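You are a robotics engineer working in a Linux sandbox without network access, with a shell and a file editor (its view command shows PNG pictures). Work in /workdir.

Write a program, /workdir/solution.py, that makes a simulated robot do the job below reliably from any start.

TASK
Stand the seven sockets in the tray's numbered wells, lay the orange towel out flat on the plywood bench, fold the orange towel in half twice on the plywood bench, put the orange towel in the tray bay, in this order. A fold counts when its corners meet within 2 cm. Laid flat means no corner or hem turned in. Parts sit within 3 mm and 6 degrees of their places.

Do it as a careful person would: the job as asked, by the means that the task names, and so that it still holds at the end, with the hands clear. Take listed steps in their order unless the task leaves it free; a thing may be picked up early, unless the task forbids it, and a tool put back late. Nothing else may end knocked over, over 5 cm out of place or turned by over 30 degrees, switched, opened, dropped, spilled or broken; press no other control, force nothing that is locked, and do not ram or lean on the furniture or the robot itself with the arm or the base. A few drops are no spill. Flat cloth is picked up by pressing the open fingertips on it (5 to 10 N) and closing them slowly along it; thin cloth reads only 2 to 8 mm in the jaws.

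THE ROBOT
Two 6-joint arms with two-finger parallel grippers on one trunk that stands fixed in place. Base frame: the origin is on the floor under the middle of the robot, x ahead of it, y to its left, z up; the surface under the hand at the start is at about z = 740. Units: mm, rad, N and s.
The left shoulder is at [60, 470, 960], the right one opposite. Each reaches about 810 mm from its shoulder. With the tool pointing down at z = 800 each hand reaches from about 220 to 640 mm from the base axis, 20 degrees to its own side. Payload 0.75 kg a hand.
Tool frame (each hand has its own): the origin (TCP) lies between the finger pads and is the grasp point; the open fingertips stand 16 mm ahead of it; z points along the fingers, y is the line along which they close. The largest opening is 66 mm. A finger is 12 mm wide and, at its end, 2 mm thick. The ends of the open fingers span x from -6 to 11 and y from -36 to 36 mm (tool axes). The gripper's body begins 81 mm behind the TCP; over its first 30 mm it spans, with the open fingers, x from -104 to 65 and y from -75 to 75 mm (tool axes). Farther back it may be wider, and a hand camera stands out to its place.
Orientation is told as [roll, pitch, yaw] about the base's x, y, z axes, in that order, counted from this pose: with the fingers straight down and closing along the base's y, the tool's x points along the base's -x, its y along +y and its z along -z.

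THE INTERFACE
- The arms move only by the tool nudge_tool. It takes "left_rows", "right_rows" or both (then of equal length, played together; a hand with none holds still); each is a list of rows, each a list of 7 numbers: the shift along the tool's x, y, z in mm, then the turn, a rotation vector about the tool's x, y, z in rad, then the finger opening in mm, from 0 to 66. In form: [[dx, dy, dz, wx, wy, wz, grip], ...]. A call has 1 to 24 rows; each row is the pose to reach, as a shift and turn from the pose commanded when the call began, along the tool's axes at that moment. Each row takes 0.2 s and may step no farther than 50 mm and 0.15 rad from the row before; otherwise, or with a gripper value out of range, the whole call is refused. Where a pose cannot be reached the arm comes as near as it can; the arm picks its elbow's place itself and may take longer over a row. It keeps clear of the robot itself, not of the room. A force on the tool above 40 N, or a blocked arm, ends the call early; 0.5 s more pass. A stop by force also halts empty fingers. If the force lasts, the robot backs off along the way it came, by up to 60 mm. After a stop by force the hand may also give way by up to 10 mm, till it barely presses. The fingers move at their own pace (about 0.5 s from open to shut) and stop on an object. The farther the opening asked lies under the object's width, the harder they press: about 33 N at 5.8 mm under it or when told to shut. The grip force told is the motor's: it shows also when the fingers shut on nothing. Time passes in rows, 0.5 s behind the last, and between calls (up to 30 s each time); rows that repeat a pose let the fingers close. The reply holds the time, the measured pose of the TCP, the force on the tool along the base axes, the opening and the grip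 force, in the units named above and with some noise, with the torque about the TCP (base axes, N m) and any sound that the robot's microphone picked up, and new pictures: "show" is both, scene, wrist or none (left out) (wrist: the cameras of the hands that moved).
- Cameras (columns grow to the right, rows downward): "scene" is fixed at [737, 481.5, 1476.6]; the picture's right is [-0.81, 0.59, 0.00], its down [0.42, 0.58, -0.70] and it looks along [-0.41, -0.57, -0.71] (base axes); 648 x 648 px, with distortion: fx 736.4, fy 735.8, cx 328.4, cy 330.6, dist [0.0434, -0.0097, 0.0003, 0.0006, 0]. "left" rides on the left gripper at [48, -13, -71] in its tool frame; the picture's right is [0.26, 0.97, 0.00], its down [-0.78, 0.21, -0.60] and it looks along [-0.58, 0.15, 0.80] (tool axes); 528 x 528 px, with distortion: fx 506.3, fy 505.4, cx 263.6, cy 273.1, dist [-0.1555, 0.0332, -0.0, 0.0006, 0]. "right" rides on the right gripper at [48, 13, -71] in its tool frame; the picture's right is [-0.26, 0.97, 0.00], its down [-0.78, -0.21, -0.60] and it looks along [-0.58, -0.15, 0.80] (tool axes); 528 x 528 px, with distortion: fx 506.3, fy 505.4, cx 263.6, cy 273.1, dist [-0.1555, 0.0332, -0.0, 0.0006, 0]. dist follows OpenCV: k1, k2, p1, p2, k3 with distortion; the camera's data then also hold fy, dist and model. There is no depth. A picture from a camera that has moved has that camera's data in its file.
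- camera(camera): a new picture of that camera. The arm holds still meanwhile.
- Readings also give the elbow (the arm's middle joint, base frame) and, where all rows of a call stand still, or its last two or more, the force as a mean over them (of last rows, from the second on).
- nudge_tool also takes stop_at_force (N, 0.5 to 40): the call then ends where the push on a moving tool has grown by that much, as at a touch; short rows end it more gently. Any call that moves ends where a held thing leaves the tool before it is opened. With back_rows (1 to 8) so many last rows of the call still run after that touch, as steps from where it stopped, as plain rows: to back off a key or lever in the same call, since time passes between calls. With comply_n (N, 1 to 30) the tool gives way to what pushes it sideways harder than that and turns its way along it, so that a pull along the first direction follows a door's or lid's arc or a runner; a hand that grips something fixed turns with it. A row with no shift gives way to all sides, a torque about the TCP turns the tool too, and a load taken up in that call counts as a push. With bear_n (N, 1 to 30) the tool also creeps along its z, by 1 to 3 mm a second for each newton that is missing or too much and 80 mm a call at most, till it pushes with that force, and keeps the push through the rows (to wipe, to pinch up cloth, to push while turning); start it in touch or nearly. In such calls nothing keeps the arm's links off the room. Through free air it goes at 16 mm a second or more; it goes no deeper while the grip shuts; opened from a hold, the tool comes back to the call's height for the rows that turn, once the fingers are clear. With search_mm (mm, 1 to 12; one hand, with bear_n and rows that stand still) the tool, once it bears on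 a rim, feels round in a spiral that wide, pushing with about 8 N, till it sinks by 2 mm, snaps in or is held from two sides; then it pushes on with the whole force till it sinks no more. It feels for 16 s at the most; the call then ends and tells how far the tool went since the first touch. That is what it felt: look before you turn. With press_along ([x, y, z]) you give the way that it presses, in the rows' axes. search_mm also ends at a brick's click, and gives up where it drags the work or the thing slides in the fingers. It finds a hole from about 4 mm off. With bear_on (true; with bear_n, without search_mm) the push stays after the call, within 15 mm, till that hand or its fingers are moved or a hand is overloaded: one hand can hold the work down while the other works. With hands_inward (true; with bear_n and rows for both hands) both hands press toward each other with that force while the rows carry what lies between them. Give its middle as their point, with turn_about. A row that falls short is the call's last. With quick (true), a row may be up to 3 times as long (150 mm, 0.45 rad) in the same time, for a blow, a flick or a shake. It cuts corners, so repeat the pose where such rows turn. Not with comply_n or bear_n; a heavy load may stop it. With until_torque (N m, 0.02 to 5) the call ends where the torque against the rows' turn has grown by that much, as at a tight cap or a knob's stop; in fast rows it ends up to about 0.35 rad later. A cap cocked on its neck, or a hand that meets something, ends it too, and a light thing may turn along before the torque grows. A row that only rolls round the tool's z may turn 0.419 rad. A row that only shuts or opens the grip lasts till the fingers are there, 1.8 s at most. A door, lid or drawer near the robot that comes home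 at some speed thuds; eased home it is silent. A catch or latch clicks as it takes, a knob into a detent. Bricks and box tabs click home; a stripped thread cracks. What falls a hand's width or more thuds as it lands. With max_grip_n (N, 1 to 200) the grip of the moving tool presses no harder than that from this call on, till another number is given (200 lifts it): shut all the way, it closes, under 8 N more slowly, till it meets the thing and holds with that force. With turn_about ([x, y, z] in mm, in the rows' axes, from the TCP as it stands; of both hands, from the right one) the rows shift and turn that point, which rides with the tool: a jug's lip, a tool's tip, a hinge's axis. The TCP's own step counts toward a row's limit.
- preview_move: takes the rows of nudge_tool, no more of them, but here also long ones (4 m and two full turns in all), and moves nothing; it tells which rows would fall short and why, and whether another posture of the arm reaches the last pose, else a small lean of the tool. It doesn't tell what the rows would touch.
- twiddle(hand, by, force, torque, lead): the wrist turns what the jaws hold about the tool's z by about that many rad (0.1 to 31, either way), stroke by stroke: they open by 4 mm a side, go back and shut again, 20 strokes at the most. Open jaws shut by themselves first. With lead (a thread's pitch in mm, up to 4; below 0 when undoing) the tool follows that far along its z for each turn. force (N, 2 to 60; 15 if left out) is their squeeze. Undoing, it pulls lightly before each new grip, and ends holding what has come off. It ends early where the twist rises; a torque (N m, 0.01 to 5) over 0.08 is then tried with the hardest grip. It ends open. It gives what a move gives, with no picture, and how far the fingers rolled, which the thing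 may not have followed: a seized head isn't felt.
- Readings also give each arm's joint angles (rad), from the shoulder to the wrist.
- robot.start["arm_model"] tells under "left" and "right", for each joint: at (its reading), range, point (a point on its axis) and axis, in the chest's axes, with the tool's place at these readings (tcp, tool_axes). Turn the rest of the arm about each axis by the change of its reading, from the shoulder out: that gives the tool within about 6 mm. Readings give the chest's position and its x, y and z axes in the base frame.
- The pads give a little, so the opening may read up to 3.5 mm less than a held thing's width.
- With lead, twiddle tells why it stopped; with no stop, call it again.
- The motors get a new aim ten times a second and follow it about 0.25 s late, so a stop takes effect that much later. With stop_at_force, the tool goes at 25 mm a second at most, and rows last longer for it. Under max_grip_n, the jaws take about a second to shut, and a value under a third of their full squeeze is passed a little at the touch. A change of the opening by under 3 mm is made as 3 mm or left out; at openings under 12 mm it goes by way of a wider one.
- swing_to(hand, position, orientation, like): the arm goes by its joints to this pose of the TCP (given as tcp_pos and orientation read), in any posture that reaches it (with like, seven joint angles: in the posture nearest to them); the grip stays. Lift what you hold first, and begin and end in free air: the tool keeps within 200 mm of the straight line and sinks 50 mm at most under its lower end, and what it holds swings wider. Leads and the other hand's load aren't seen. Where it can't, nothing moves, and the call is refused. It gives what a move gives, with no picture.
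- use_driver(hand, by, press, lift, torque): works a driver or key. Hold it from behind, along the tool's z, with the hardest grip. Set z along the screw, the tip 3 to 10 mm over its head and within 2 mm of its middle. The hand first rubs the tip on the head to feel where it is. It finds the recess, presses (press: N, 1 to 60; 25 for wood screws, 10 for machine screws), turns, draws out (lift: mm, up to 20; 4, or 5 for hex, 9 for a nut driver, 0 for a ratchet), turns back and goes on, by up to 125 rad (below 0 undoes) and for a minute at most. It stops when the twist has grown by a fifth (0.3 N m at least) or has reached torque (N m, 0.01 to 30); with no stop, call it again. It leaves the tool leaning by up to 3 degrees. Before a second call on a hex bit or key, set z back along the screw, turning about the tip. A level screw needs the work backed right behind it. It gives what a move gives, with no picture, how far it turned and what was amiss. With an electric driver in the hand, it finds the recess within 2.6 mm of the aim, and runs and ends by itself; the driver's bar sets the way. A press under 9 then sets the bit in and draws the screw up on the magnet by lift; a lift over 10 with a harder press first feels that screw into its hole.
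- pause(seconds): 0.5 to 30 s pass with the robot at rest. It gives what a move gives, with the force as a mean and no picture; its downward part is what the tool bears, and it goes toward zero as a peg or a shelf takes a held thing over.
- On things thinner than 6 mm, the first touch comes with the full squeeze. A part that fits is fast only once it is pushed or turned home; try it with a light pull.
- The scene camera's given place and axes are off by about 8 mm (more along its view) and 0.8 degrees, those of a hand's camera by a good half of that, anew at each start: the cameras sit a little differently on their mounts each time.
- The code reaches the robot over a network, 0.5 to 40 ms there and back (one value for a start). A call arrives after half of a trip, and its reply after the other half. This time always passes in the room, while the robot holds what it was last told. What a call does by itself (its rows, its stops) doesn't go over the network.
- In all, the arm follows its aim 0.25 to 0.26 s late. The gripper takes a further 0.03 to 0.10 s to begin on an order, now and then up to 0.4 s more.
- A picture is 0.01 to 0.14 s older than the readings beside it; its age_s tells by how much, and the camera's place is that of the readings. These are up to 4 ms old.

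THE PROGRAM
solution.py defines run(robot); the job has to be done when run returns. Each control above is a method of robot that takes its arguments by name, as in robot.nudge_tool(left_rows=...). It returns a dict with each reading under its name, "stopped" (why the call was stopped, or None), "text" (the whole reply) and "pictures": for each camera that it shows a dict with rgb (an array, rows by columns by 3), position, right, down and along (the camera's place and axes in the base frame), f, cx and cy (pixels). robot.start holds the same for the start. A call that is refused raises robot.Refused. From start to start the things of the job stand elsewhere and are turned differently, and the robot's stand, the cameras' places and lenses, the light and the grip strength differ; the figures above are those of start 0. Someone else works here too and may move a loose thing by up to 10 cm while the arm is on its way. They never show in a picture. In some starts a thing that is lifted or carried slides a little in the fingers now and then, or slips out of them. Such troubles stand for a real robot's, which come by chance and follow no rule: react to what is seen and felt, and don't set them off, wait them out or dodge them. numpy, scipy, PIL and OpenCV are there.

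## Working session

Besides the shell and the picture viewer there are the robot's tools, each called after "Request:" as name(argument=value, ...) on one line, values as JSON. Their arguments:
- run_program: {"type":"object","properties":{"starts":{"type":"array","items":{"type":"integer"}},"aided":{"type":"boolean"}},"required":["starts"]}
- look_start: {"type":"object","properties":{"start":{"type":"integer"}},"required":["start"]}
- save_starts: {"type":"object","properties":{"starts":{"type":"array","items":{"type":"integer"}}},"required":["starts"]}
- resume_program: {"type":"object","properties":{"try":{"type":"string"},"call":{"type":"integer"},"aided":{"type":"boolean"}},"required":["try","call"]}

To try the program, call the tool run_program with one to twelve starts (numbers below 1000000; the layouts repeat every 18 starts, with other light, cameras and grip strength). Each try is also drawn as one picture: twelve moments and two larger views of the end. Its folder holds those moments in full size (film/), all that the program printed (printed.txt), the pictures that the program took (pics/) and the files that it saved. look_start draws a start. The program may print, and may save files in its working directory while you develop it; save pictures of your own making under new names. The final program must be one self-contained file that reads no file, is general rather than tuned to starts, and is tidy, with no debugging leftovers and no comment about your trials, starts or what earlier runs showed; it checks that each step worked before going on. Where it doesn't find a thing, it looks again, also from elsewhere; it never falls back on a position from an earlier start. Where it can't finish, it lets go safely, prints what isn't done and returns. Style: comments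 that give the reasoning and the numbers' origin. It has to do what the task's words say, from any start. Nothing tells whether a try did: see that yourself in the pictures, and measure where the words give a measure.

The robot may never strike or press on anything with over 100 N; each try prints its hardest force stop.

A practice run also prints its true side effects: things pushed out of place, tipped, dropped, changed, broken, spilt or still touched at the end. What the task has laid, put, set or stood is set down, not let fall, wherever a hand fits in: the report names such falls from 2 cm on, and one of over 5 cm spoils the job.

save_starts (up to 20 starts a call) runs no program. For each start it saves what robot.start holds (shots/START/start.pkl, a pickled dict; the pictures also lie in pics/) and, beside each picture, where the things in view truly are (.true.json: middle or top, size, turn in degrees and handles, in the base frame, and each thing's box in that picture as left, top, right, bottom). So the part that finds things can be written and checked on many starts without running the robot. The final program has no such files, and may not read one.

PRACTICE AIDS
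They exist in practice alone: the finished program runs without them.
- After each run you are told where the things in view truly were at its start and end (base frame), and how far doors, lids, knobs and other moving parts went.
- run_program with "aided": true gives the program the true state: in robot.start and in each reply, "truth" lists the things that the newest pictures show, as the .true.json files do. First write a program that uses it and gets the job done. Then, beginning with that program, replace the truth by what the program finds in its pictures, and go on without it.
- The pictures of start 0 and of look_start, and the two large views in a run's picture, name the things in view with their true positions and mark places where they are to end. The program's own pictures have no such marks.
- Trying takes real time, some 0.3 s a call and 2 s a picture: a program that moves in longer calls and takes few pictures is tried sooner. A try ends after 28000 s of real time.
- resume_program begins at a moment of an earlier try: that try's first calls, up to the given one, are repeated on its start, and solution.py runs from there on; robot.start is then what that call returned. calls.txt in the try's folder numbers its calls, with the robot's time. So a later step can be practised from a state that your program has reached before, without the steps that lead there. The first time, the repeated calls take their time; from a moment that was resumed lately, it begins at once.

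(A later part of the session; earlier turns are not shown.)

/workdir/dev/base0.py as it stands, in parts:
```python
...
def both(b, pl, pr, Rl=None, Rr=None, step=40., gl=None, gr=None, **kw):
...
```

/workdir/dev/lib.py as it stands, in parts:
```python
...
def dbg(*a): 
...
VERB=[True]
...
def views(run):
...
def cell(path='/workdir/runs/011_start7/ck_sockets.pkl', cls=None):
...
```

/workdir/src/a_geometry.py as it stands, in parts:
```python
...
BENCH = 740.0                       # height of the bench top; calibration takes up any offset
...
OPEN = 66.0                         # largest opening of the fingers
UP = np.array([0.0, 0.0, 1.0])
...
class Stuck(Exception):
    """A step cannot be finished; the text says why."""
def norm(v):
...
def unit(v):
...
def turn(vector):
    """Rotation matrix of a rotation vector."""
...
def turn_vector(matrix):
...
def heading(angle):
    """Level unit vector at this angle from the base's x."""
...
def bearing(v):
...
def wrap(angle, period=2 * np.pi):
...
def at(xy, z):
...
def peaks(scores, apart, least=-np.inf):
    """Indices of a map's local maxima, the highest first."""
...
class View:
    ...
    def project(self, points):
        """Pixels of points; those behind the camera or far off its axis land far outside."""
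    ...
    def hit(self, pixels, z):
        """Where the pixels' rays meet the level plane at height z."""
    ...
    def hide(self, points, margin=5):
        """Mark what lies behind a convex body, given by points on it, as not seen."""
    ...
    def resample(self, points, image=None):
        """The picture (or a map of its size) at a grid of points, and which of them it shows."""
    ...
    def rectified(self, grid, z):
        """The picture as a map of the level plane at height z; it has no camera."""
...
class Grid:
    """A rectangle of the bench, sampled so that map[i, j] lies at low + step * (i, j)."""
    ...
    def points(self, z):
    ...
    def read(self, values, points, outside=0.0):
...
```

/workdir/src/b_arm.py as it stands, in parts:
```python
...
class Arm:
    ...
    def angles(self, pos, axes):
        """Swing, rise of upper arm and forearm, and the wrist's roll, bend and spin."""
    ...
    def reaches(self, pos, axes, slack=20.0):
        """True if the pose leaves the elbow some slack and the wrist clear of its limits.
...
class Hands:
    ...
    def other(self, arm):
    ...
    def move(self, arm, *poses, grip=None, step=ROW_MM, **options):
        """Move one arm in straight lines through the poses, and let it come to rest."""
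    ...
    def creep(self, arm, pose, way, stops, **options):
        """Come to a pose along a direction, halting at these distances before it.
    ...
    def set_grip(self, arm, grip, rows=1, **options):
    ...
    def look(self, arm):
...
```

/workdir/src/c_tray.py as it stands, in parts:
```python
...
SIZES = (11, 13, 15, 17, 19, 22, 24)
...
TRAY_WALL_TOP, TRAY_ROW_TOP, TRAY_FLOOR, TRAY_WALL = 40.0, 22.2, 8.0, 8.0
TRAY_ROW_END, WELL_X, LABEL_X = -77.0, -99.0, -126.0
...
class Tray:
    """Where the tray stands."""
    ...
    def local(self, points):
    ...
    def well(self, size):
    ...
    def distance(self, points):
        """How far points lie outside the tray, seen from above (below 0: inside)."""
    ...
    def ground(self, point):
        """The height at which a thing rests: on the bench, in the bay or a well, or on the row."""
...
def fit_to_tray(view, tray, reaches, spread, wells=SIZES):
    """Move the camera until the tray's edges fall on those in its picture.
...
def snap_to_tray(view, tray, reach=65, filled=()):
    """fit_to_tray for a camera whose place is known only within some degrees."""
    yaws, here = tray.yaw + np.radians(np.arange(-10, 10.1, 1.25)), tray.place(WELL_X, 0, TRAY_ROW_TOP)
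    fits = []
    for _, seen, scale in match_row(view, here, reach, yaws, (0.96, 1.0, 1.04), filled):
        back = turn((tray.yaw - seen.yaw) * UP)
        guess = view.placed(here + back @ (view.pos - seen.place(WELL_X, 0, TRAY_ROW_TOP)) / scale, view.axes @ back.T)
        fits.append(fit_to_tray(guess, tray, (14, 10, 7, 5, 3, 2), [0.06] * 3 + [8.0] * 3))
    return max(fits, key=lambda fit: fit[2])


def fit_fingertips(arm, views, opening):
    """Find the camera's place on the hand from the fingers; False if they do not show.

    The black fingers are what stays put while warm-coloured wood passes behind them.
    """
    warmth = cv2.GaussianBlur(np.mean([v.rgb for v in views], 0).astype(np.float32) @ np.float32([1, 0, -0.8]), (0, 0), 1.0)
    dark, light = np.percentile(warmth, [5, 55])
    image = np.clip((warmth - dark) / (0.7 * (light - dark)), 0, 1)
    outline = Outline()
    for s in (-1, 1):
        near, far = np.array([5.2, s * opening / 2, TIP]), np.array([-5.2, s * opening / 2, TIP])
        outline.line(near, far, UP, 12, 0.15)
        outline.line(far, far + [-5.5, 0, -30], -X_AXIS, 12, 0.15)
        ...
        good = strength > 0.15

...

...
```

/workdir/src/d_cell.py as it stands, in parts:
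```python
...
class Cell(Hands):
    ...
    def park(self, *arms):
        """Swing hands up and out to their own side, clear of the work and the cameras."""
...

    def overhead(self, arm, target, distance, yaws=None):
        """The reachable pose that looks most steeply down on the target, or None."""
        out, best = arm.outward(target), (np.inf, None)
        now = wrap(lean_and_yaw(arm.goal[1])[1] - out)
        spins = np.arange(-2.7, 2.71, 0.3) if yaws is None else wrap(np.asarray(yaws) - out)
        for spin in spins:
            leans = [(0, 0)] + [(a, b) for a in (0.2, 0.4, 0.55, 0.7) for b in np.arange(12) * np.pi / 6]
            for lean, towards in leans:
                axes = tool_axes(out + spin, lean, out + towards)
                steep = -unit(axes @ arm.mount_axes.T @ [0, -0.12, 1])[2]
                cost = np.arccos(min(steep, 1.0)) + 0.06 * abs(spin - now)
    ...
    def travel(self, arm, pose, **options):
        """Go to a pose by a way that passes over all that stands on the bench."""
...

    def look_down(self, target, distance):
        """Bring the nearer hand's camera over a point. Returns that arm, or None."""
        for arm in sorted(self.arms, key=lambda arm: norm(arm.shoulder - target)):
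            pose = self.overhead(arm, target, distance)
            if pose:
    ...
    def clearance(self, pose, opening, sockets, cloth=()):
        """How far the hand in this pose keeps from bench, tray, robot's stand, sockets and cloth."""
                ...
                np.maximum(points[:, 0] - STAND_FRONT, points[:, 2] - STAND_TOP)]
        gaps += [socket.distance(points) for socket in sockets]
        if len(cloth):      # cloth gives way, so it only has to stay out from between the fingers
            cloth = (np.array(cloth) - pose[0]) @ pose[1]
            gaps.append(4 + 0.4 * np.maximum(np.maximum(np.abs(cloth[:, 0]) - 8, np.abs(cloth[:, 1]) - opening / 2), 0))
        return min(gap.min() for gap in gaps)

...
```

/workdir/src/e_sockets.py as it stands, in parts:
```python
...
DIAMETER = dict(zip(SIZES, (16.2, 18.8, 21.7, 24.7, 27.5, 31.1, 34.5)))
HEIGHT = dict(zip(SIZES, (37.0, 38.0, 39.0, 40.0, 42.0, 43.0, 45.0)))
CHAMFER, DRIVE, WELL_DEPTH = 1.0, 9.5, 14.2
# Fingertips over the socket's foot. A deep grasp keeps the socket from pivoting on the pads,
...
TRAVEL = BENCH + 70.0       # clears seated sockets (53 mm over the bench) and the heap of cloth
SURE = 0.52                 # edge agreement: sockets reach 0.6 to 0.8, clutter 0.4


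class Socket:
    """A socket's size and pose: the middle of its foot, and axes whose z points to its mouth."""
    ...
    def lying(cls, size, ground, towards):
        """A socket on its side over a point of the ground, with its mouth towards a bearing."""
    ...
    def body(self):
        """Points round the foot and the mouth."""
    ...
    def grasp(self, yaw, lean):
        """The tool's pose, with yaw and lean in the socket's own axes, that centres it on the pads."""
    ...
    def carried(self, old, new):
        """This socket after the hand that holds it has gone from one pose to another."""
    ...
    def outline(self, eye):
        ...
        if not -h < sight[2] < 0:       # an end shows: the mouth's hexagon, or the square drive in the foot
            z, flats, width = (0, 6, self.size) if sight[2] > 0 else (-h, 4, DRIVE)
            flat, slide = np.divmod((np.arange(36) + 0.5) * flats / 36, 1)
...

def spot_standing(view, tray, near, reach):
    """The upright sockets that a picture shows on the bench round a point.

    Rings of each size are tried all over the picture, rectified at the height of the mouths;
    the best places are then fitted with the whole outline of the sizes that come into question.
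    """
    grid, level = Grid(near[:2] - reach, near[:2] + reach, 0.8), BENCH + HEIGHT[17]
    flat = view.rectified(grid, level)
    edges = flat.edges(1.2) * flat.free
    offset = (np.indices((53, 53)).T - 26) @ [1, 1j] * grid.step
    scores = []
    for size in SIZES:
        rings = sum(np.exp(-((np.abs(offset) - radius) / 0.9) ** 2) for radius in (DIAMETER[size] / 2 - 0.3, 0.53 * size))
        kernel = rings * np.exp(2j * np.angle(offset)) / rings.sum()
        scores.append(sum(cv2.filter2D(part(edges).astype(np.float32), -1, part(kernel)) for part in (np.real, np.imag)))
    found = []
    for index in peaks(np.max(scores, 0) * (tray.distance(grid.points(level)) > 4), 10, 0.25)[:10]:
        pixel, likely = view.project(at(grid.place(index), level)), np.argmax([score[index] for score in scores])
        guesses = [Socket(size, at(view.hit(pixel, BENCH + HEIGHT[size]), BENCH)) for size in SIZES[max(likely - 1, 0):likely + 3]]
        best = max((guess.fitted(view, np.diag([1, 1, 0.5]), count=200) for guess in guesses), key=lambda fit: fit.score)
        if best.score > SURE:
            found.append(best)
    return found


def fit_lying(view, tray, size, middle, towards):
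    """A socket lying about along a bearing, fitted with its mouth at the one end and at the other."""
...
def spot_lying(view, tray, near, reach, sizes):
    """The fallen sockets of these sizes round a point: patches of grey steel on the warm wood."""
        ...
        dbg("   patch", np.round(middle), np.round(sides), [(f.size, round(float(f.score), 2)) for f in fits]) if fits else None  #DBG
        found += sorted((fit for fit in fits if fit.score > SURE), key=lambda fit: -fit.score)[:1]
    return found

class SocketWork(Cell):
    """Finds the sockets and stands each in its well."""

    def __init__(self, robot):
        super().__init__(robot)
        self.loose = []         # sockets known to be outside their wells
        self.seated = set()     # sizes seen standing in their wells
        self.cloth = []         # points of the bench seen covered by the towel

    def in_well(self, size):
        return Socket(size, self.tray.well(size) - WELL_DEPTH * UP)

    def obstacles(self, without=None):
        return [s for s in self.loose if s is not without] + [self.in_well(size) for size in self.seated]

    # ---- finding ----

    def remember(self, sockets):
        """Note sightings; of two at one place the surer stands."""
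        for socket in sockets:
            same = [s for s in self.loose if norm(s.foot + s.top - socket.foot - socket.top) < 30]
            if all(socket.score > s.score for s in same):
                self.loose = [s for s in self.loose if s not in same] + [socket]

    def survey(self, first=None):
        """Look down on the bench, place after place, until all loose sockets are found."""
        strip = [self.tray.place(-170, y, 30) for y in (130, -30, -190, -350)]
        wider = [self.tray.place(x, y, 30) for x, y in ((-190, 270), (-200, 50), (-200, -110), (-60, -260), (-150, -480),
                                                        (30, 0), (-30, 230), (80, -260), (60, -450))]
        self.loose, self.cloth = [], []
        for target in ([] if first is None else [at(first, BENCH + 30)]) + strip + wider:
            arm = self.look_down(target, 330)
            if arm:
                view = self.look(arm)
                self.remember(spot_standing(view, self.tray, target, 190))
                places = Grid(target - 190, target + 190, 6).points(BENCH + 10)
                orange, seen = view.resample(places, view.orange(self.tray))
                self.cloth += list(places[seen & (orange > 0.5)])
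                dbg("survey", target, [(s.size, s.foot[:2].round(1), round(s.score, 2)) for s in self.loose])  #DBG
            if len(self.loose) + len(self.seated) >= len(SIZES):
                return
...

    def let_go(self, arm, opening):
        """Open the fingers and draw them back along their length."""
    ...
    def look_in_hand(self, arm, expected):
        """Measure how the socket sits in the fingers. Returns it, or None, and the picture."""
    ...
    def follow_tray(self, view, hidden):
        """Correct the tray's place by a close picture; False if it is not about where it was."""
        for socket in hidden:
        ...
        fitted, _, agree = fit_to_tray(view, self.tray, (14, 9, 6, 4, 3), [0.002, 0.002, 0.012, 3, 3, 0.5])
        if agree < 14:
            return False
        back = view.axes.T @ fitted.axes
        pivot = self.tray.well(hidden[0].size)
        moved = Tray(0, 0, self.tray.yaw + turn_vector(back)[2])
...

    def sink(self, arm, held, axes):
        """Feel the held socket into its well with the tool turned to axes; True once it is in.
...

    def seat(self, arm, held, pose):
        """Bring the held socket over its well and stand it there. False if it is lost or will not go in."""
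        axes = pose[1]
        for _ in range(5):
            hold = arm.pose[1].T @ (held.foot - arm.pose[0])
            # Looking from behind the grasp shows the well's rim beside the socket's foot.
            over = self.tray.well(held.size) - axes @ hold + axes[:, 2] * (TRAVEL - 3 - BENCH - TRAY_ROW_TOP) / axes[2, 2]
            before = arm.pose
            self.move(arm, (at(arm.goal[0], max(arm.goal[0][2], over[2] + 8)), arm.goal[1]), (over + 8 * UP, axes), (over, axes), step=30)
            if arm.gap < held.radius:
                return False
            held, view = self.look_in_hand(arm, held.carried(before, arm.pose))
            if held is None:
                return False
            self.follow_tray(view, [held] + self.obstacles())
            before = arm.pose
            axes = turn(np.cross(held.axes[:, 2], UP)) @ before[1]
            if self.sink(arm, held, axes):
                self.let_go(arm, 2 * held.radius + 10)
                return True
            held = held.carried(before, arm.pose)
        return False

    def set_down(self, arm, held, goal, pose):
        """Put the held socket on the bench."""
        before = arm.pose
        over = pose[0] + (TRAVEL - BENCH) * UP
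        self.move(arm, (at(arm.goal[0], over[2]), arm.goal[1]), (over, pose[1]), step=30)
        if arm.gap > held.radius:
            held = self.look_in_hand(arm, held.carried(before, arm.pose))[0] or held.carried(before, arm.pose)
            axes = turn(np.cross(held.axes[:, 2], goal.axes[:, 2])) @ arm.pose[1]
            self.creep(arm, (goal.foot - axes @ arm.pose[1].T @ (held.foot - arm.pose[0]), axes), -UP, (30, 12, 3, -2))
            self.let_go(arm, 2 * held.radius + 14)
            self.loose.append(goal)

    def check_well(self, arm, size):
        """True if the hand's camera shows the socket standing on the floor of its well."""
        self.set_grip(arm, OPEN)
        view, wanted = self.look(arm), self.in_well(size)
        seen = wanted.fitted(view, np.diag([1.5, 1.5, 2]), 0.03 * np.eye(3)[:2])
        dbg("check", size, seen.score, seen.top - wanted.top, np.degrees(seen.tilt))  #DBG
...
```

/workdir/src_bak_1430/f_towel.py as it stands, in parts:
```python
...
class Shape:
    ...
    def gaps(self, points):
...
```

View /tmp/o.png

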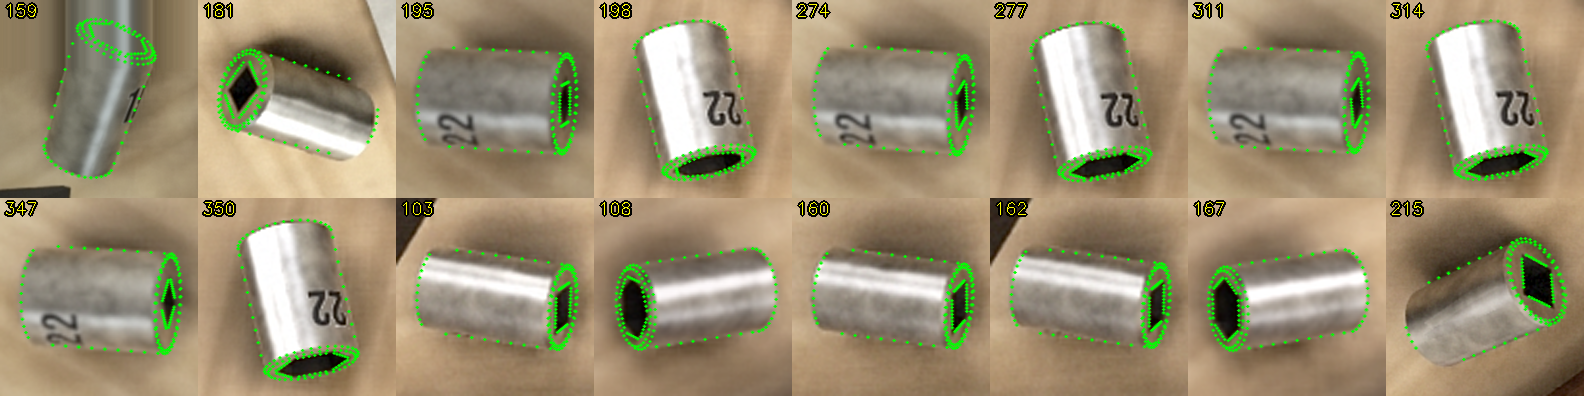

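```bash
cd /workdir && python3 - <<'E'
p='src/e_sockets.py'; s=open(p).read()
s=s.replace("CHAMFER, DRIVE, WELL_DEPTH = 1.0, 9.5, 14.2","DRIVE = {size: 9.5 if size < 17 else 12.7 for size in SIZES}\nCHAMFER, WELL_DEPTH = 1.0, 14.2")
s=s.replace("(-h, 4, DRIVE)","(-h, 4, DRIVE[self.size])")
s=s.replace('''SURE = 0.52                 # edge agreement: sockets reach 0.6 to 0.8, clutter 0.4
''','''SURE = 0.52                 # edge agreement: sockets reach 0.6 to 0.8, clutter 0.4
FAIR = 0.44                 # the flanks of a fallen socket mirror the bench, so it reaches less
''')
s=s.replace("if fit.score > SURE), key=lambda fit: -fit.score)[:1]","if fit.score > FAIR), key=lambda fit: -fit.score)[:1]")
a=s.index("def spot_standing"); b=s.index("def fit_lying")
s=s[:a]+'''def spot_standing(view, tray, near, reach):
    """The upright sockets that a picture shows round a point; on the tray only if that point is.

    Rings of each size are tried all over the picture, rectified at the height of the mouths;
    the best places are then fitted with the whole outline of the sizes that come into question.
    """
    grid, level = Grid(near[:2] - reach, near[:2] + reach, 0.8), tray.ground(near) + HEIGHT[17]
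    flat = view.rectified(grid, level)
    edges = flat.edges(1.2) * flat.free
    offset = (np.indices((53, 53)).T - 26) @ [1, 1j] * grid.step
    scores = []
    for size in SIZES:
        rings = sum(np.exp(-((np.abs(offset) - radius) / 0.9) ** 2) for radius in (DIAMETER[size] / 2 - 0.3, 0.53 * size))
        kernel = rings * np.exp(2j * np.angle(offset)) / rings.sum()
        scores.append(sum(cv2.filter2D(part(edges).astype(np.float32), -1, part(kernel)) for part in (np.real, np.imag)))
    found = []
    for index in peaks(np.max(scores, 0) * ((tray.distance(grid.points(level)) > 4) | (tray.distance(near) < 0)), 10, 0.25)[:10]:
        pixel, likely = view.project(at(grid.place(index), level)), np.argmax([score[index] for score in scores])
        guesses = [Socket(size, at(view.hit(pixel, z + HEIGHT[size]), z))
                   for size in SIZES[max(likely - 1, 0):likely + 3] for z in BENCH + np.array([0, TRAY_FLOOR, TRAY_ROW_TOP])]
        fits = [guess.fitted(view, np.diag([1, 1, 0.5]), count=200) for guess in guesses if tray.ground(guess.foot) == guess.foot[2]]
        found += sorted((fit for fit in fits if fit.score > SURE), key=lambda fit: -fit.score)[:1]
    return found


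'''+s[b:]
a=s.index("class SocketWork"); b=s.index("    def let_go")
s=s[:a]+'''class SocketWork(Cell):
    """Finds the sockets and stands each in its well."""

    def __init__(self, robot):
        super().__init__(robot)
        self.loose = []         # sockets known to be outside their wells
        self.seated = set()     # sizes seen standing in their wells
        self.cloth = []         # points of the bench seen covered by the towel
        self.mirages = []       # places where a close look showed no socket

    def in_well(self, size):
        return Socket(size, self.tray.well(size) - WELL_DEPTH * UP)

    def obstacles(self, without=None):
        return [s for s in self.loose if s is not without] + [self.in_well(size) for size in self.seated]

    def missing(self):
        return sorted(set(SIZES) - {socket.size for socket in self.obstacles()})

    # ---- finding ----

    def remember(self, sockets):
        """Note sightings; of two of one size or at one place, the surer stands."""
        for socket in sockets:
            refuted = sum(norm(socket.middle - place) < 10 for place in self.mirages)
            rivals = [s for s in self.loose if s.size == socket.size or norm(s.middle - socket.middle) < 15]
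            if (socket.size not in self.seated and refuted < 1 + 2 * (socket.score > 0.62)
                    and all(norm(self.in_well(size).middle - socket.middle) > 15 for size in self.seated)
                    and all((not socket.fallen, socket.score) > (not s.fallen, s.score) for s in rivals)):
                self.loose = [s for s in self.loose if s not in rivals] + [socket]

    def shows_seated(self, view, size):
        """True if the picture shows the socket standing on the floor of its well, 14 mm under the rim."""
        wanted = self.in_well(size)
        seen = wanted.fitted(view, np.diag([1.5, 1.5, 2]), 0.03 * np.eye(3)[:2])
        dbg("check", size, seen.score, seen.top - wanted.top, np.degrees(seen.tilt))  #DBG
        return seen.score > SURE and norm(seen.top - wanted.top) < 6

    def review_wells(self):
        """Look along the row: find the tray anew, and see which sockets stand in their wells."""
        known, self.seated = self.seated, set()
        for y in (-60, 60, -120, 120):
            arm = self.look_down(self.tray.place(WELL_X, y, 40), 300)
            if arm:
                view = self.look(arm)
                fitted, _, agree = snap_to_tray(view, self.tray, 120, known)
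                moved = tray_as_seen(self.tray, view, fitted, self.tray.well(17))
                dbg("review", agree, moved.well(17) - self.tray.well(17))  #DBG
                if agree > 60 and norm(moved.well(17) - self.tray.well(17)) > 6:
                    self.tray = moved
                self.seated |= {size for size in set(SIZES) - self.seated if self.shows_seated(view, size)}
            if y > 0 and self.seated >= known:
                return

    def survey(self, first=None):
        """Look down on the bench, place after place, until all loose sockets are found."""
        strip = [self.tray.place(-170, y, 30) for y in (130, -30, -190, -350)]
        wider = [self.tray.place(x, y, 30) for x, y in ((-190, 270), (-200, 50), (-200, -110), (-20, 70), (-20, -70), (-60, -260),
                                                        (-150, -480), (-30, 230), (80, -260), (60, -450))]
        self.loose, self.cloth, views = [], [], []
        for target in ([] if first is None else [at(first, BENCH + 30)]) + strip + wider:
            arm = self.look_down(target, 330)
            if arm:
                views.append((self.look(arm), target))
                view = views[-1][0]
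                self.remember(spot_standing(view, self.tray, target, 190))
                places = Grid(target - 190, target + 190, 6).points(BENCH + 10)
                orange, seen = view.resample(places, view.orange(self.tray))
                self.cloth += list(places[seen & (orange > 0.5)])
            # Edges tell a fallen socket's size poorly, so those are sought once the others are known.
            for view, place in views if len(views) >= len(strip) or len(self.missing()) == 1 else ():
                for socket in self.obstacles():
                    view.hide(socket.body(), 3)
                self.remember(spot_lying(view, self.tray, place, 190, self.missing()))
            dbg("survey", target, [(s.size, s.foot[:2].round(1), round(s.score, 2), int(s.fallen)) for s in self.loose])  #DBG
            if not self.missing():
                return

    def find_mouth(self, socket):
        """A fallen socket as seen from beyond its ends, or None if it is no longer there."""
        line, lead, fits = bearing(socket.axes[:, 2]), 0.0, []
        for towards in sorted((line, line + np.pi), key=lambda angle: -np.cos(angle)):
            arm = self.look_down(socket.middle, 260, unit(heading(towards) - UP))
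            if arm and abs(lead) < 0.06:
                view = self.look(arm)
                seen = fit_lying(view, self.tray, socket.size, socket.middle, line)
                dbg("mouth", socket.size, [round(float(f.score), 2) for f in seen], unit(view.pos - socket.middle) @ heading(line))  #DBG
                if max(fit.score for fit in seen) > FAIR:
                    lead, fits = lead + seen[0].score - seen[1].score, seen
            if abs(lead) > 0.06:
                break
        return fits[int(lead < 0)] if fits else None

    def close_look(self, arm, socket):
        """The socket as seen from just behind the grasp, or None if it is no longer there."""
        view = self.look(arm)
        if socket.fallen:
            seen = [socket.fitted(view, np.diag([2, 2, 0.5]), [0.04 * UP], (1.2, 0.8, 0.55, 0.4, 0.28))]
        else:
            seen = spot_standing(view, self.tray, socket.foot, 45)
        return max((s for s in seen if norm(s.foot - socket.foot) < 12 and s.score > FAIR), key=lambda s: s.score, default=None)

    # ---- planning ----

    def best_grasp(self, arm, socket, lean, spare, others):
        """Cost and pose of the roomiest grasp with this lean; a fallen socket leaves one yaw only."""
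        best = (np.inf, None)
        for yaw in [bearing(socket.axes.T @ UP * -lean)] if socket.fallen else np.arange(48) * np.pi / 24:
            pos, axes = socket.grasp(yaw, lean)
            if arm.reaches(pos, axes) and arm.reaches(pos + 70 * UP, axes, 10):
                cost = 0.5 * abs(arm.angles(pos, axes)[5])
                if cost < best[0]:
                    room = self.clearance((pos, axes), 2 * socket.radius + spare, others, self.cloth)
                    best = min(best, (cost + 0.12 * max(8 - room, 0) ** 2, (pos, axes)), key=lambda option: option[0])
        return best

    def plan(self, socket, goal):
        """The cheapest way to make socket into goal: cost, arm, and the tool's pose at both.

        The hand's body clears the bench up to a lean of 0.85 rad, just enough to right a fallen
        socket: it is taken leaning from its mouth's side, and stood up leaning the other way.
        """
        others, best = self.obstacles(socket), (np.inf, None, None, None)
        leans = np.arange(0, 0.61, 0.1)
        if socket.fallen:
            leans = np.outer((1.57, 1.35, 1.1) if goal.fallen else (0.82,), (1, -1)).ravel()
        for lean in leans:
            for arm in self.arms:
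                cost = 8 * (abs(lean) - leans[0]) ** 2
                start = self.best_grasp(arm, socket, lean, 14, others) if cost < best[0] else (np.inf, None)
                if cost + start[0] < best[0]:
                    end = self.best_grasp(arm, goal, lean, 10, others)
                    best = min(best, (cost + start[0] + end[0], arm, start[1], end[1]), key=lambda option: option[0])
        return best

    def free_places(self, socket):
        """Places on the bench with room for the socket, those between the arms first."""
        places = [self.tray.place(x, y - self.tray.pos[1], 0) for y in sorted(range(-250, 251, 25), key=abs) for x in (-190, -215, -160)]
        return [place for place in places if self.tray.distance(place) > 40
                and all(s.distance(place + 10 * UP) > 42 for s in self.obstacles(socket))
                and np.linalg.norm(np.reshape(self.cloth, (-1, 3)) - place, axis=1).min(initial=99) > 35]

    def stopover(self, socket):
        """A pose on the free bench that the socket can be given, and from which it can go on."""
        places = self.free_places(socket)
        steps = [(Socket(socket.size, place), self.in_well(socket.size)) for place in places]
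        if socket.fallen:
            steps += [(Socket.lying(socket.size, place, k * np.pi / 4), Socket(socket.size, place)) for place in places for k in range(8)]
        loose, self.loose = self.loose, [s for s in self.loose if s is not socket]
        goal = next((goal for limit in (4, 6) for goal, then in steps
                     if self.plan(socket, goal)[0] < limit and self.plan(goal, then)[0] < limit), None)
        self.loose = loose
        return goal

    def next_step(self, socket):
        """The socket's next pose, and plan's way to it."""
        goal = self.in_well(socket.size)
        way = (np.inf, None, None, None) if socket.fallen else self.plan(socket, goal)
        stop = self.stopover(socket) if way[0] > 6 else None
        return (stop, self.plan(socket, stop)) if stop else (goal, way)

    # ---- handling ----

    def pick(self, arm, socket, pose):
        """Grasp the socket. Returns it if the fingers' gap fits its size (the pads give by 3.5 mm)."""
        miss = self.creep(arm, pose, pose[1][:, 2], (42, 22, 8, 0), grip=2 * socket.radius + 14)
        for _ in range(2):
            if norm(miss) > 2.5:
                miss = self.creep(arm, pose, UP, (0,))
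        dbg("pick miss", miss)  #DBG
        if norm(miss) < 5:
            self.set_grip(arm, 0, rows=2)
            size = min(SIZES, key=lambda size: abs(DIAMETER[size] - 0.6 - arm.gap)) if socket.fallen else socket.size
            if -4.0 < arm.gap - DIAMETER[size] < 0.8:
                return Socket(size, socket.foot, socket.axes)
        self.let_go(arm, 2 * socket.radius + 14)
        return None

'''+s[b:]
a=s.index("        back = view.axes.T @ fitted.axes"); b=s.index("    def sink")
s=s[:a]+'''        dbg("tray", agree, tray_as_seen(self.tray, view, fitted, self.tray.well(hidden[0].size)).pos - self.tray.pos)  #DBG
        self.tray = tray_as_seen(self.tray, view, fitted, self.tray.well(hidden[0].size))

'''+s[b:]
s=s.replace('''"""Correct the tray's place by a close picture; False if it is not about where it was."""''','''"""Correct the tray's place by a close picture, if that shows enough of its edges."""''')
s=s.replace('''        if agree < 14:
            return False
        dbg("tray", agree, tray_as_seen(self.tray, view, fitted, self.tray.well(hidden[0].size)).pos - self.tray.pos)  #DBG
        self.tray =''','''        dbg("tray", agree)  #DBG
        if agree >= 14:
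            self.tray =''')
a=s.index("    def seat(self")
s=s[:a]+'''    def seat(self, arm, held, pose):
        """Bring the held socket over its well and stand it there. Returns it if it is still held."""
        axes = pose[1]
        for _ in range(5):
            hold = arm.pose[1].T @ (held.foot - arm.pose[0])
            # Looking from behind the grasp shows the well's rim beside the socket's foot.
            over = self.tray.well(held.size) - axes @ hold + axes[:, 2] * (TRAVEL - 3 - BENCH - TRAY_ROW_TOP) / axes[2, 2]
            before = arm.pose
            self.move(arm, (at(arm.goal[0], max(arm.goal[0][2], over[2] + 8)), arm.goal[1]), (over + 8 * UP, axes), (over, axes), step=30)
            if arm.gap < held.radius:
                return None
            held = held.carried(before, arm.pose)
            seen, view = self.look_in_hand(arm, held)
            if seen is None:
                break
            self.follow_tray(view, [seen] + self.obstacles())
            before = arm.pose
            axes = turn(np.cross(seen.axes[:, 2], UP)) @ before[1]
            if self.sink(arm, seen, axes):
                return self.let_go(arm, 2 * held.radius + 10)
            held = seen.carried(before, arm.pose)
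        return held

    def set_down(self, arm, held, goal, pose):
        """Put the held socket on the bench. False if it is lost on the way."""
        before = arm.pose
        over = pose[0] + (TRAVEL - BENCH) * UP
        self.move(arm, (at(arm.goal[0], max(arm.goal[0][2], over[2])), arm.goal[1]), (over, pose[1]), step=30)
        if arm.gap < held.radius:
            return False
        held = self.look_in_hand(arm, held.carried(before, arm.pose))[0] or held.carried(before, arm.pose)
        axes = turn(np.cross(held.axes[:, 2], goal.axes[:, 2])) @ arm.pose[1]
        miss = self.creep(arm, (goal.foot - axes @ arm.pose[1].T @ (held.foot - arm.pose[0]), axes), -UP, (30, 12, 3, -2))
        dbg("set down", miss, arm.force)  #DBG
        self.let_go(arm, 2 * held.radius + 14)
        self.loose.append(goal)
        return True

    def put_back(self, arm, held):
        """Stand a socket that will not go into its well on the nearest free place."""
        for place in sorted(self.free_places(held), key=lambda place: norm(place - held.foot)):
            for spin in (0, 0.5, -0.5, 1, -1):
                goal = Socket(held.size, place, turn(spin * UP) @ turn(np.cross(held.axes[:, 2], UP)) @ held.axes)
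                pose = (place + goal.axes @ held.axes.T @ (arm.pose[0] - held.foot), goal.axes @ held.axes.T @ arm.pose[1])
                if arm.reaches(*pose) and self.clearance(pose, 2 * held.radius + 14, self.obstacles()) > 3:
                    return self.set_down(arm, held, goal, pose)
        raise Stuck("there is no room to put a socket down")

    def transfer(self, socket):
        """Take one socket a step nearer to its well. False if things are not as believed."""
        self.loose.remove(socket)
        seen = self.find_mouth(socket) if socket.fallen else socket
        for _ in range(3):
            if seen is None:
                self.mirages.append(socket.middle)
                return False
            socket, (goal, (cost, arm, start, end)) = seen, self.next_step(seen)
            dbg("TRANSFER", socket.size, socket.foot, socket.axes[:, 2], "to", goal.foot, goal.axes[:, 2], cost, arm and arm.name)  #DBG
            if arm is None:
                return False
            self.park(self.other(arm))
            self.travel(arm, (start[0] + start[1][:, 2] * 62 / start[1][2, 2], start[1]), grip=OPEN)
            seen = self.close_look(arm, socket)
            dbg("close", seen and (seen.size, seen.foot - socket.foot, seen.score))  #DBG
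            if seen and seen.size == socket.size and norm(seen.foot - socket.foot) < 4:
                break
        else:
            return False
        held = self.pick(arm, seen, (start[0] + at(seen.middle - socket.middle, 0), start[1]))
        if held is None:
            return False
        if self.tray.distance(goal.foot) > 0:
            goal = Socket.lying(held.size, at(goal.middle, BENCH), bearing(goal.axes[:, 2])) if goal.fallen else Socket(held.size, goal.foot)
            return self.set_down(arm, held, goal, end)
        held = self.seat(arm, held, end)
        if held and arm.gap > held.radius:
            self.put_back(arm, held)
        elif arm.grip > 0:
            self.set_grip(arm, OPEN)
            self.seated |= {size for size in [seen.size] if self.shows_seated(self.look(arm), size)}
        return seen.size in self.seated

    def stand_sockets(self):
        self.survey()
        for _ in range(4 * len(SIZES)):
            # The roomiest first: each one gone makes room for the rest. Fallen ones need the most.
            socket = min(self.loose, default=None, key=lambda s: 1e3 if s.fallen else min(self.plan(s, self.in_well(s.size))[0], 1e4))
            if socket is None or not self.transfer(socket):
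                self.review_wells()
                if len(self.seated) == len(SIZES):
                    return
                self.survey(socket and socket.middle)
                if socket is None and not self.loose:
                    break
        raise Stuck(f"sockets not in their wells: {sorted(set(SIZES) - self.seated)}")
'''
open(p,'w').write(s)

p='src/c_tray.py'; s=open(p).read()
s=s.replace('''def fit_fingertips(''','''def tray_as_seen(tray, view, fitted, pivot):
    """The tray, moved so that view sees it (best near pivot) as the fitted camera sees it now."""
    back = view.axes.T @ fitted.axes
    moved = Tray(0, 0, tray.yaw + turn_vector(back)[2])
    moved.pos[:2] = (view.pos + back @ (pivot - fitted.pos) - moved.axes @ tray.local(pivot))[:2]
    return moved


def fit_fingertips(''')
s=s.replace("fits.append(fit_to_tray(guess, tray, (14, 10, 7, 5, 3, 2), [0.06] * 3 + [8.0] * 3))","fits.append(fit_to_tray(guess, tray, (14, 10, 7, 5, 3, 2), [0.06] * 3 + [8.0] * 3, set(SIZES) - set(filled)))")
open(p,'w').write(s)

p='src/d_cell.py'; s=open(p).read()
s=s.replace('''    def overhead(self, arm, target, distance, yaws=None):
        """The reachable pose that looks most steeply down on the target, or None."""''','''    def overhead(self, arm, target, distance, sight=-UP):
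        """The reachable pose that sees the target most nearly along a line of sight, or None."""''')
s=s.replace('''        spins = np.arange(-2.7, 2.71, 0.3) if yaws is None else wrap(np.asarray(yaws) - out)
        for spin in spins:
''','''        for spin in np.arange(-2.7, 2.71, 0.3):
''')
s=s.replace("steep = -unit(axes @ arm.mount_axes.T @ [0, -0.12, 1])[2]","steep = unit(axes @ arm.mount_axes.T @ [0, -0.12, 1]) @ sight")
s=s.replace("def look_down(self, target, distance):","def look_down(self, target, distance, sight=-UP):")
s=s.replace("pose = self.overhead(arm, target, distance)","pose = self.overhead(arm, target, distance, sight)")
s=s.replace('''        if len(cloth):      # cloth gives way, so it only has to stay out from between the fingers
            cloth = (np.array(cloth) - pose[0]) @ pose[1]
            gaps.append(4 + 0.4 * np.maximum(np.maximum(np.abs(cloth[:, 0]) - 8, np.abs(cloth[:, 1]) - opening / 2), 0))
''','''        if len(cloth):      # cloth gives way, so it only has to stay out from between the fingers and under the body
            cloth = (np.array(cloth) - pose[0]) @ pose[1]
            gaps.append(4 + 0.4 * np.maximum(np.maximum(np.abs(cloth[:, 0]) - 8, np.abs(cloth[:, 1]) - opening / 2), 0))
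            gaps.append(4 + 0.4 * np.maximum((np.abs(cloth - [-20, 0, -110]) - [100, 85, 45]).max(1), 0))
''')
s=s.replace('''        gaps += [socket.distance(points) for socket in sockets]
''','''        gaps += [socket.distance(points) for socket in sockets]
        gaps += [(np.abs((socket.body() - pose[0]) @ pose[1] - [-20, 0, -140]) - [85, 75, 59]).max(1) for socket in sockets]
''')
open(p,'w').write(s)
E
grep -n "overhead(" -r src dev/tw.py dev/harness.py; cat > /tmp/a.py <<'E'
import sys; sys.path.insert(0,'/workdir/dev')
from lib import *
VERB[0]=False
for r in ('036_start13','036_start14','036_start7'):
  c=cell(f'/workdir/runs/{r}/ck_sockets.pkl',SocketWork); c.mirages=[]; c.loose=[]; c.seated=set(SIZES)-{15}
  print(r,c.tray.pos,len(c.cloth))
  for x,y in ((-200,100),(-170,-50),(-210,-250),(30,0)):
    for b in range(0,360,90):
        p=c.tray.place(x,y,0); s=Socket.lying(15,at(p,c.tray.ground(p)),np.radians(b+10)); t=time.time()
        g,w=c.next_step(s); print((x,y),b,'->',c.tray.local(g.middle).round(),g.axes[:,2].round(1),round(w[0],1),w[1] and w[1].name,f'{time.time()-t:.1f}s')
E
cd dev; python3 /tmp/a.py
```

```text
src/d_cell.py:32:    def overhead(self, arm, target, distance, sight=-UP):
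src/d_cell.py:56:            pose = self.overhead(arm, target, distance, sight)
dev/tw.py:8:    pose = c.overhead(arm, target, h)
036_start13 [504.87  77.07 740.  ] 3963
(-200, 100) 0 -> [-190. -127.   11.] [ 0.7 -0.7  0. ] 0.7 left 2.4s
(-200, 100) 90 -> [-190. -127.   11.] [ 0.7 -0.7  0. ] 1.5 left 1.6s
(-200, 100) 180 -> [-190. -127.   11.] [ 0.7 -0.7  0. ] 1.2 left 3.2s
(-200, 100) 270 -> [-190. -127.   11.] [ 0.7 -0.7  0. ] 0.4 left 4.6s
(-170, -50) 0 -> [-190. -127.   11.] [ 0.7 -0.7  0. ] 0.8 left 1.8s
(-170, -50) 90 -> [-190. -127.   11.] [ 0.7 -0.7  0. ] 1.2 right 1.8s
(-170, -50) 180 -> [-190.  -77.   20.] [0. 0. 1.] 2.5 right 0.7s
(-170, -50) 270 -> [-190. -127.   11.] [ 0.7 -0.7  0. ] 0.4 left 3.4s
(-210, -250) 0 -> [-190. -102.   20.] [0. 0. 1.] 3.2 right 0.7s
(-210, -250) 90 -> [-190.  -77.   20.] [0. 0. 1.] 2.3 right 0.7s
(-210, -250) 180 -> [-190. -127.   11.] [ 0.7 -0.7  0. ] 1.0 right 1.7s
(-210, -250) 270 -> [-190. -127.   11.] [ 0.7 -0.7  0. ] 1.1 right 1.6s
(30, 0) 0 -> [-99.  55.  28.] [0. 0. 1.] inf None 0.4s
(30, 0) 90 -> [-190.   23.   20.] [0. 0. 1.] 1.1 left 1.3s
(30, 0) 180 -> [-215. -177.   11.] [0. 1. 0.] 2.7 left 3.8s
(30, 0) 270 -> [-99.  55.  28.] [0. 0. 1.] inf None 0.4s
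036_start14 [548.95 172.63 740.  ] 4014
(-200, 100) 0 -> [-190. -173.   11.] [-1.  0.  0.] 1.5 left 0.6s
(-200, 100) 90 -> [-190. -173.   11.] [-1.  0.  0.] 0.9 left 0.1s
(-200, 100) 180 -> [-190. -173.   11.] [-1.  0.  0.] 0.9 left 0.2s
(-200, 100) 270 -> [-190. -173.   11.] [-1.  0.  0.] 1.5 left 1.4s
(-170, -50) 0 -> [-190. -173.   11.] [-1.  0.  0.] 1.6 left 1.3s
(-170, -50) 90 -> [-190. -173.   11.] [-1.  0.  0.] 0.8 left 0.1s
(-170, -50) 180 -> [-190. -173.   20.] [0. 0. 1.] 1.5 left 0.5s
(-170, -50) 270 -> [-190. -173.   11.] [-1.  0.  0.] 1.4 left 1.2s
(-210, -250) 0 -> [-190. -173.   11.] [-1.  0.  0.] 1.5 right 0.1s
(-210, -250) 90 -> [-190. -173.   20.] [0. 0. 1.] 1.3 left 0.5s
(-210, -250) 180 -> [-190. -173.   11.] [-1.  0.  0.] 0.9 right 0.1s
(-210, -250) 270 -> [-190. -173.   11.] [-1.  0.  0.] 0.9 right 0.1s
(30, 0) 0 -> [-99.  56.  28.] [0. 0. 1.] inf None 0.3s
(30, 0) 90 -> [-190. -173.   20.] [0. 0. 1.] 1.4 left 0.5s
(30, 0) 180 -> [-190. -173.   11.] [-1.  0.  0.] 1.4 left 1.3s
(30, 0) 270 -> [-99.  56.  28.] [0. 0. 1.] inf None 0.4s
036_start7 [504.23  21.97 740.  ] 866
(-200, 100) 0 -> [-215. -122.   11.] [0. 1. 0.] 1.8 left 2.4s
(-200, 100) 90 -> [-215. -122.   11.] [0. 1. 0.] 1.0 left 2.1s
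(-200, 100) 180 -> [-215. -122.   11.] [0. 1. 0.] 1.4 left 3.5s
(-200, 100) 270 -> [-215. -122.   11.] [0. 1. 0.] 1.9 left 3.6s
(-170, -50) 0 -> [-215. -122.   11.] [0. 1. 0.] 0.7 right 2.5s
(-170, -50) 90 -> [-215. -122.   11.] [0. 1. 0.] 0.6 right 2.7s
(-170, -50) 180 -> [-190.  -72.   20.] [0. 0. 1.] 2.9 right 0.7s
(-170, -50) 270 -> [-215. -122.   11.] [0. 1. 0.] 1.5 right 2.5s
(-210, -250) 0 -> [-190.  -97.   20.] [0. 0. 1.] 3.3 right 0.6s
(-210, -250) 90 -> [-190.  -72.   20.] [0. 0. 1.] 2.9 right 0.5s
(-210, -250) 180 -> [-215. -122.   11.] [0. 1. 0.] 1.5 right 2.3s
(-210, -250) 270 -> [-215. -122.   11.] [0. 1. 0.] 1.4 right 2.3s
(30, 0) 0 -> [-99.  56.  28.] [0. 0. 1.] inf None 0.2s
(30, 0) 90 -> [-190.  103.   20.] [0. 0. 1.] 1.0 left 0.7s
(30, 0) 180 -> [-99.  56.  28.] [0. 0. 1.] inf None 3.2s
(30, 0) 270 -> [-99.  56.  28.] [0. 0. 1.] inf None 0.2s
```

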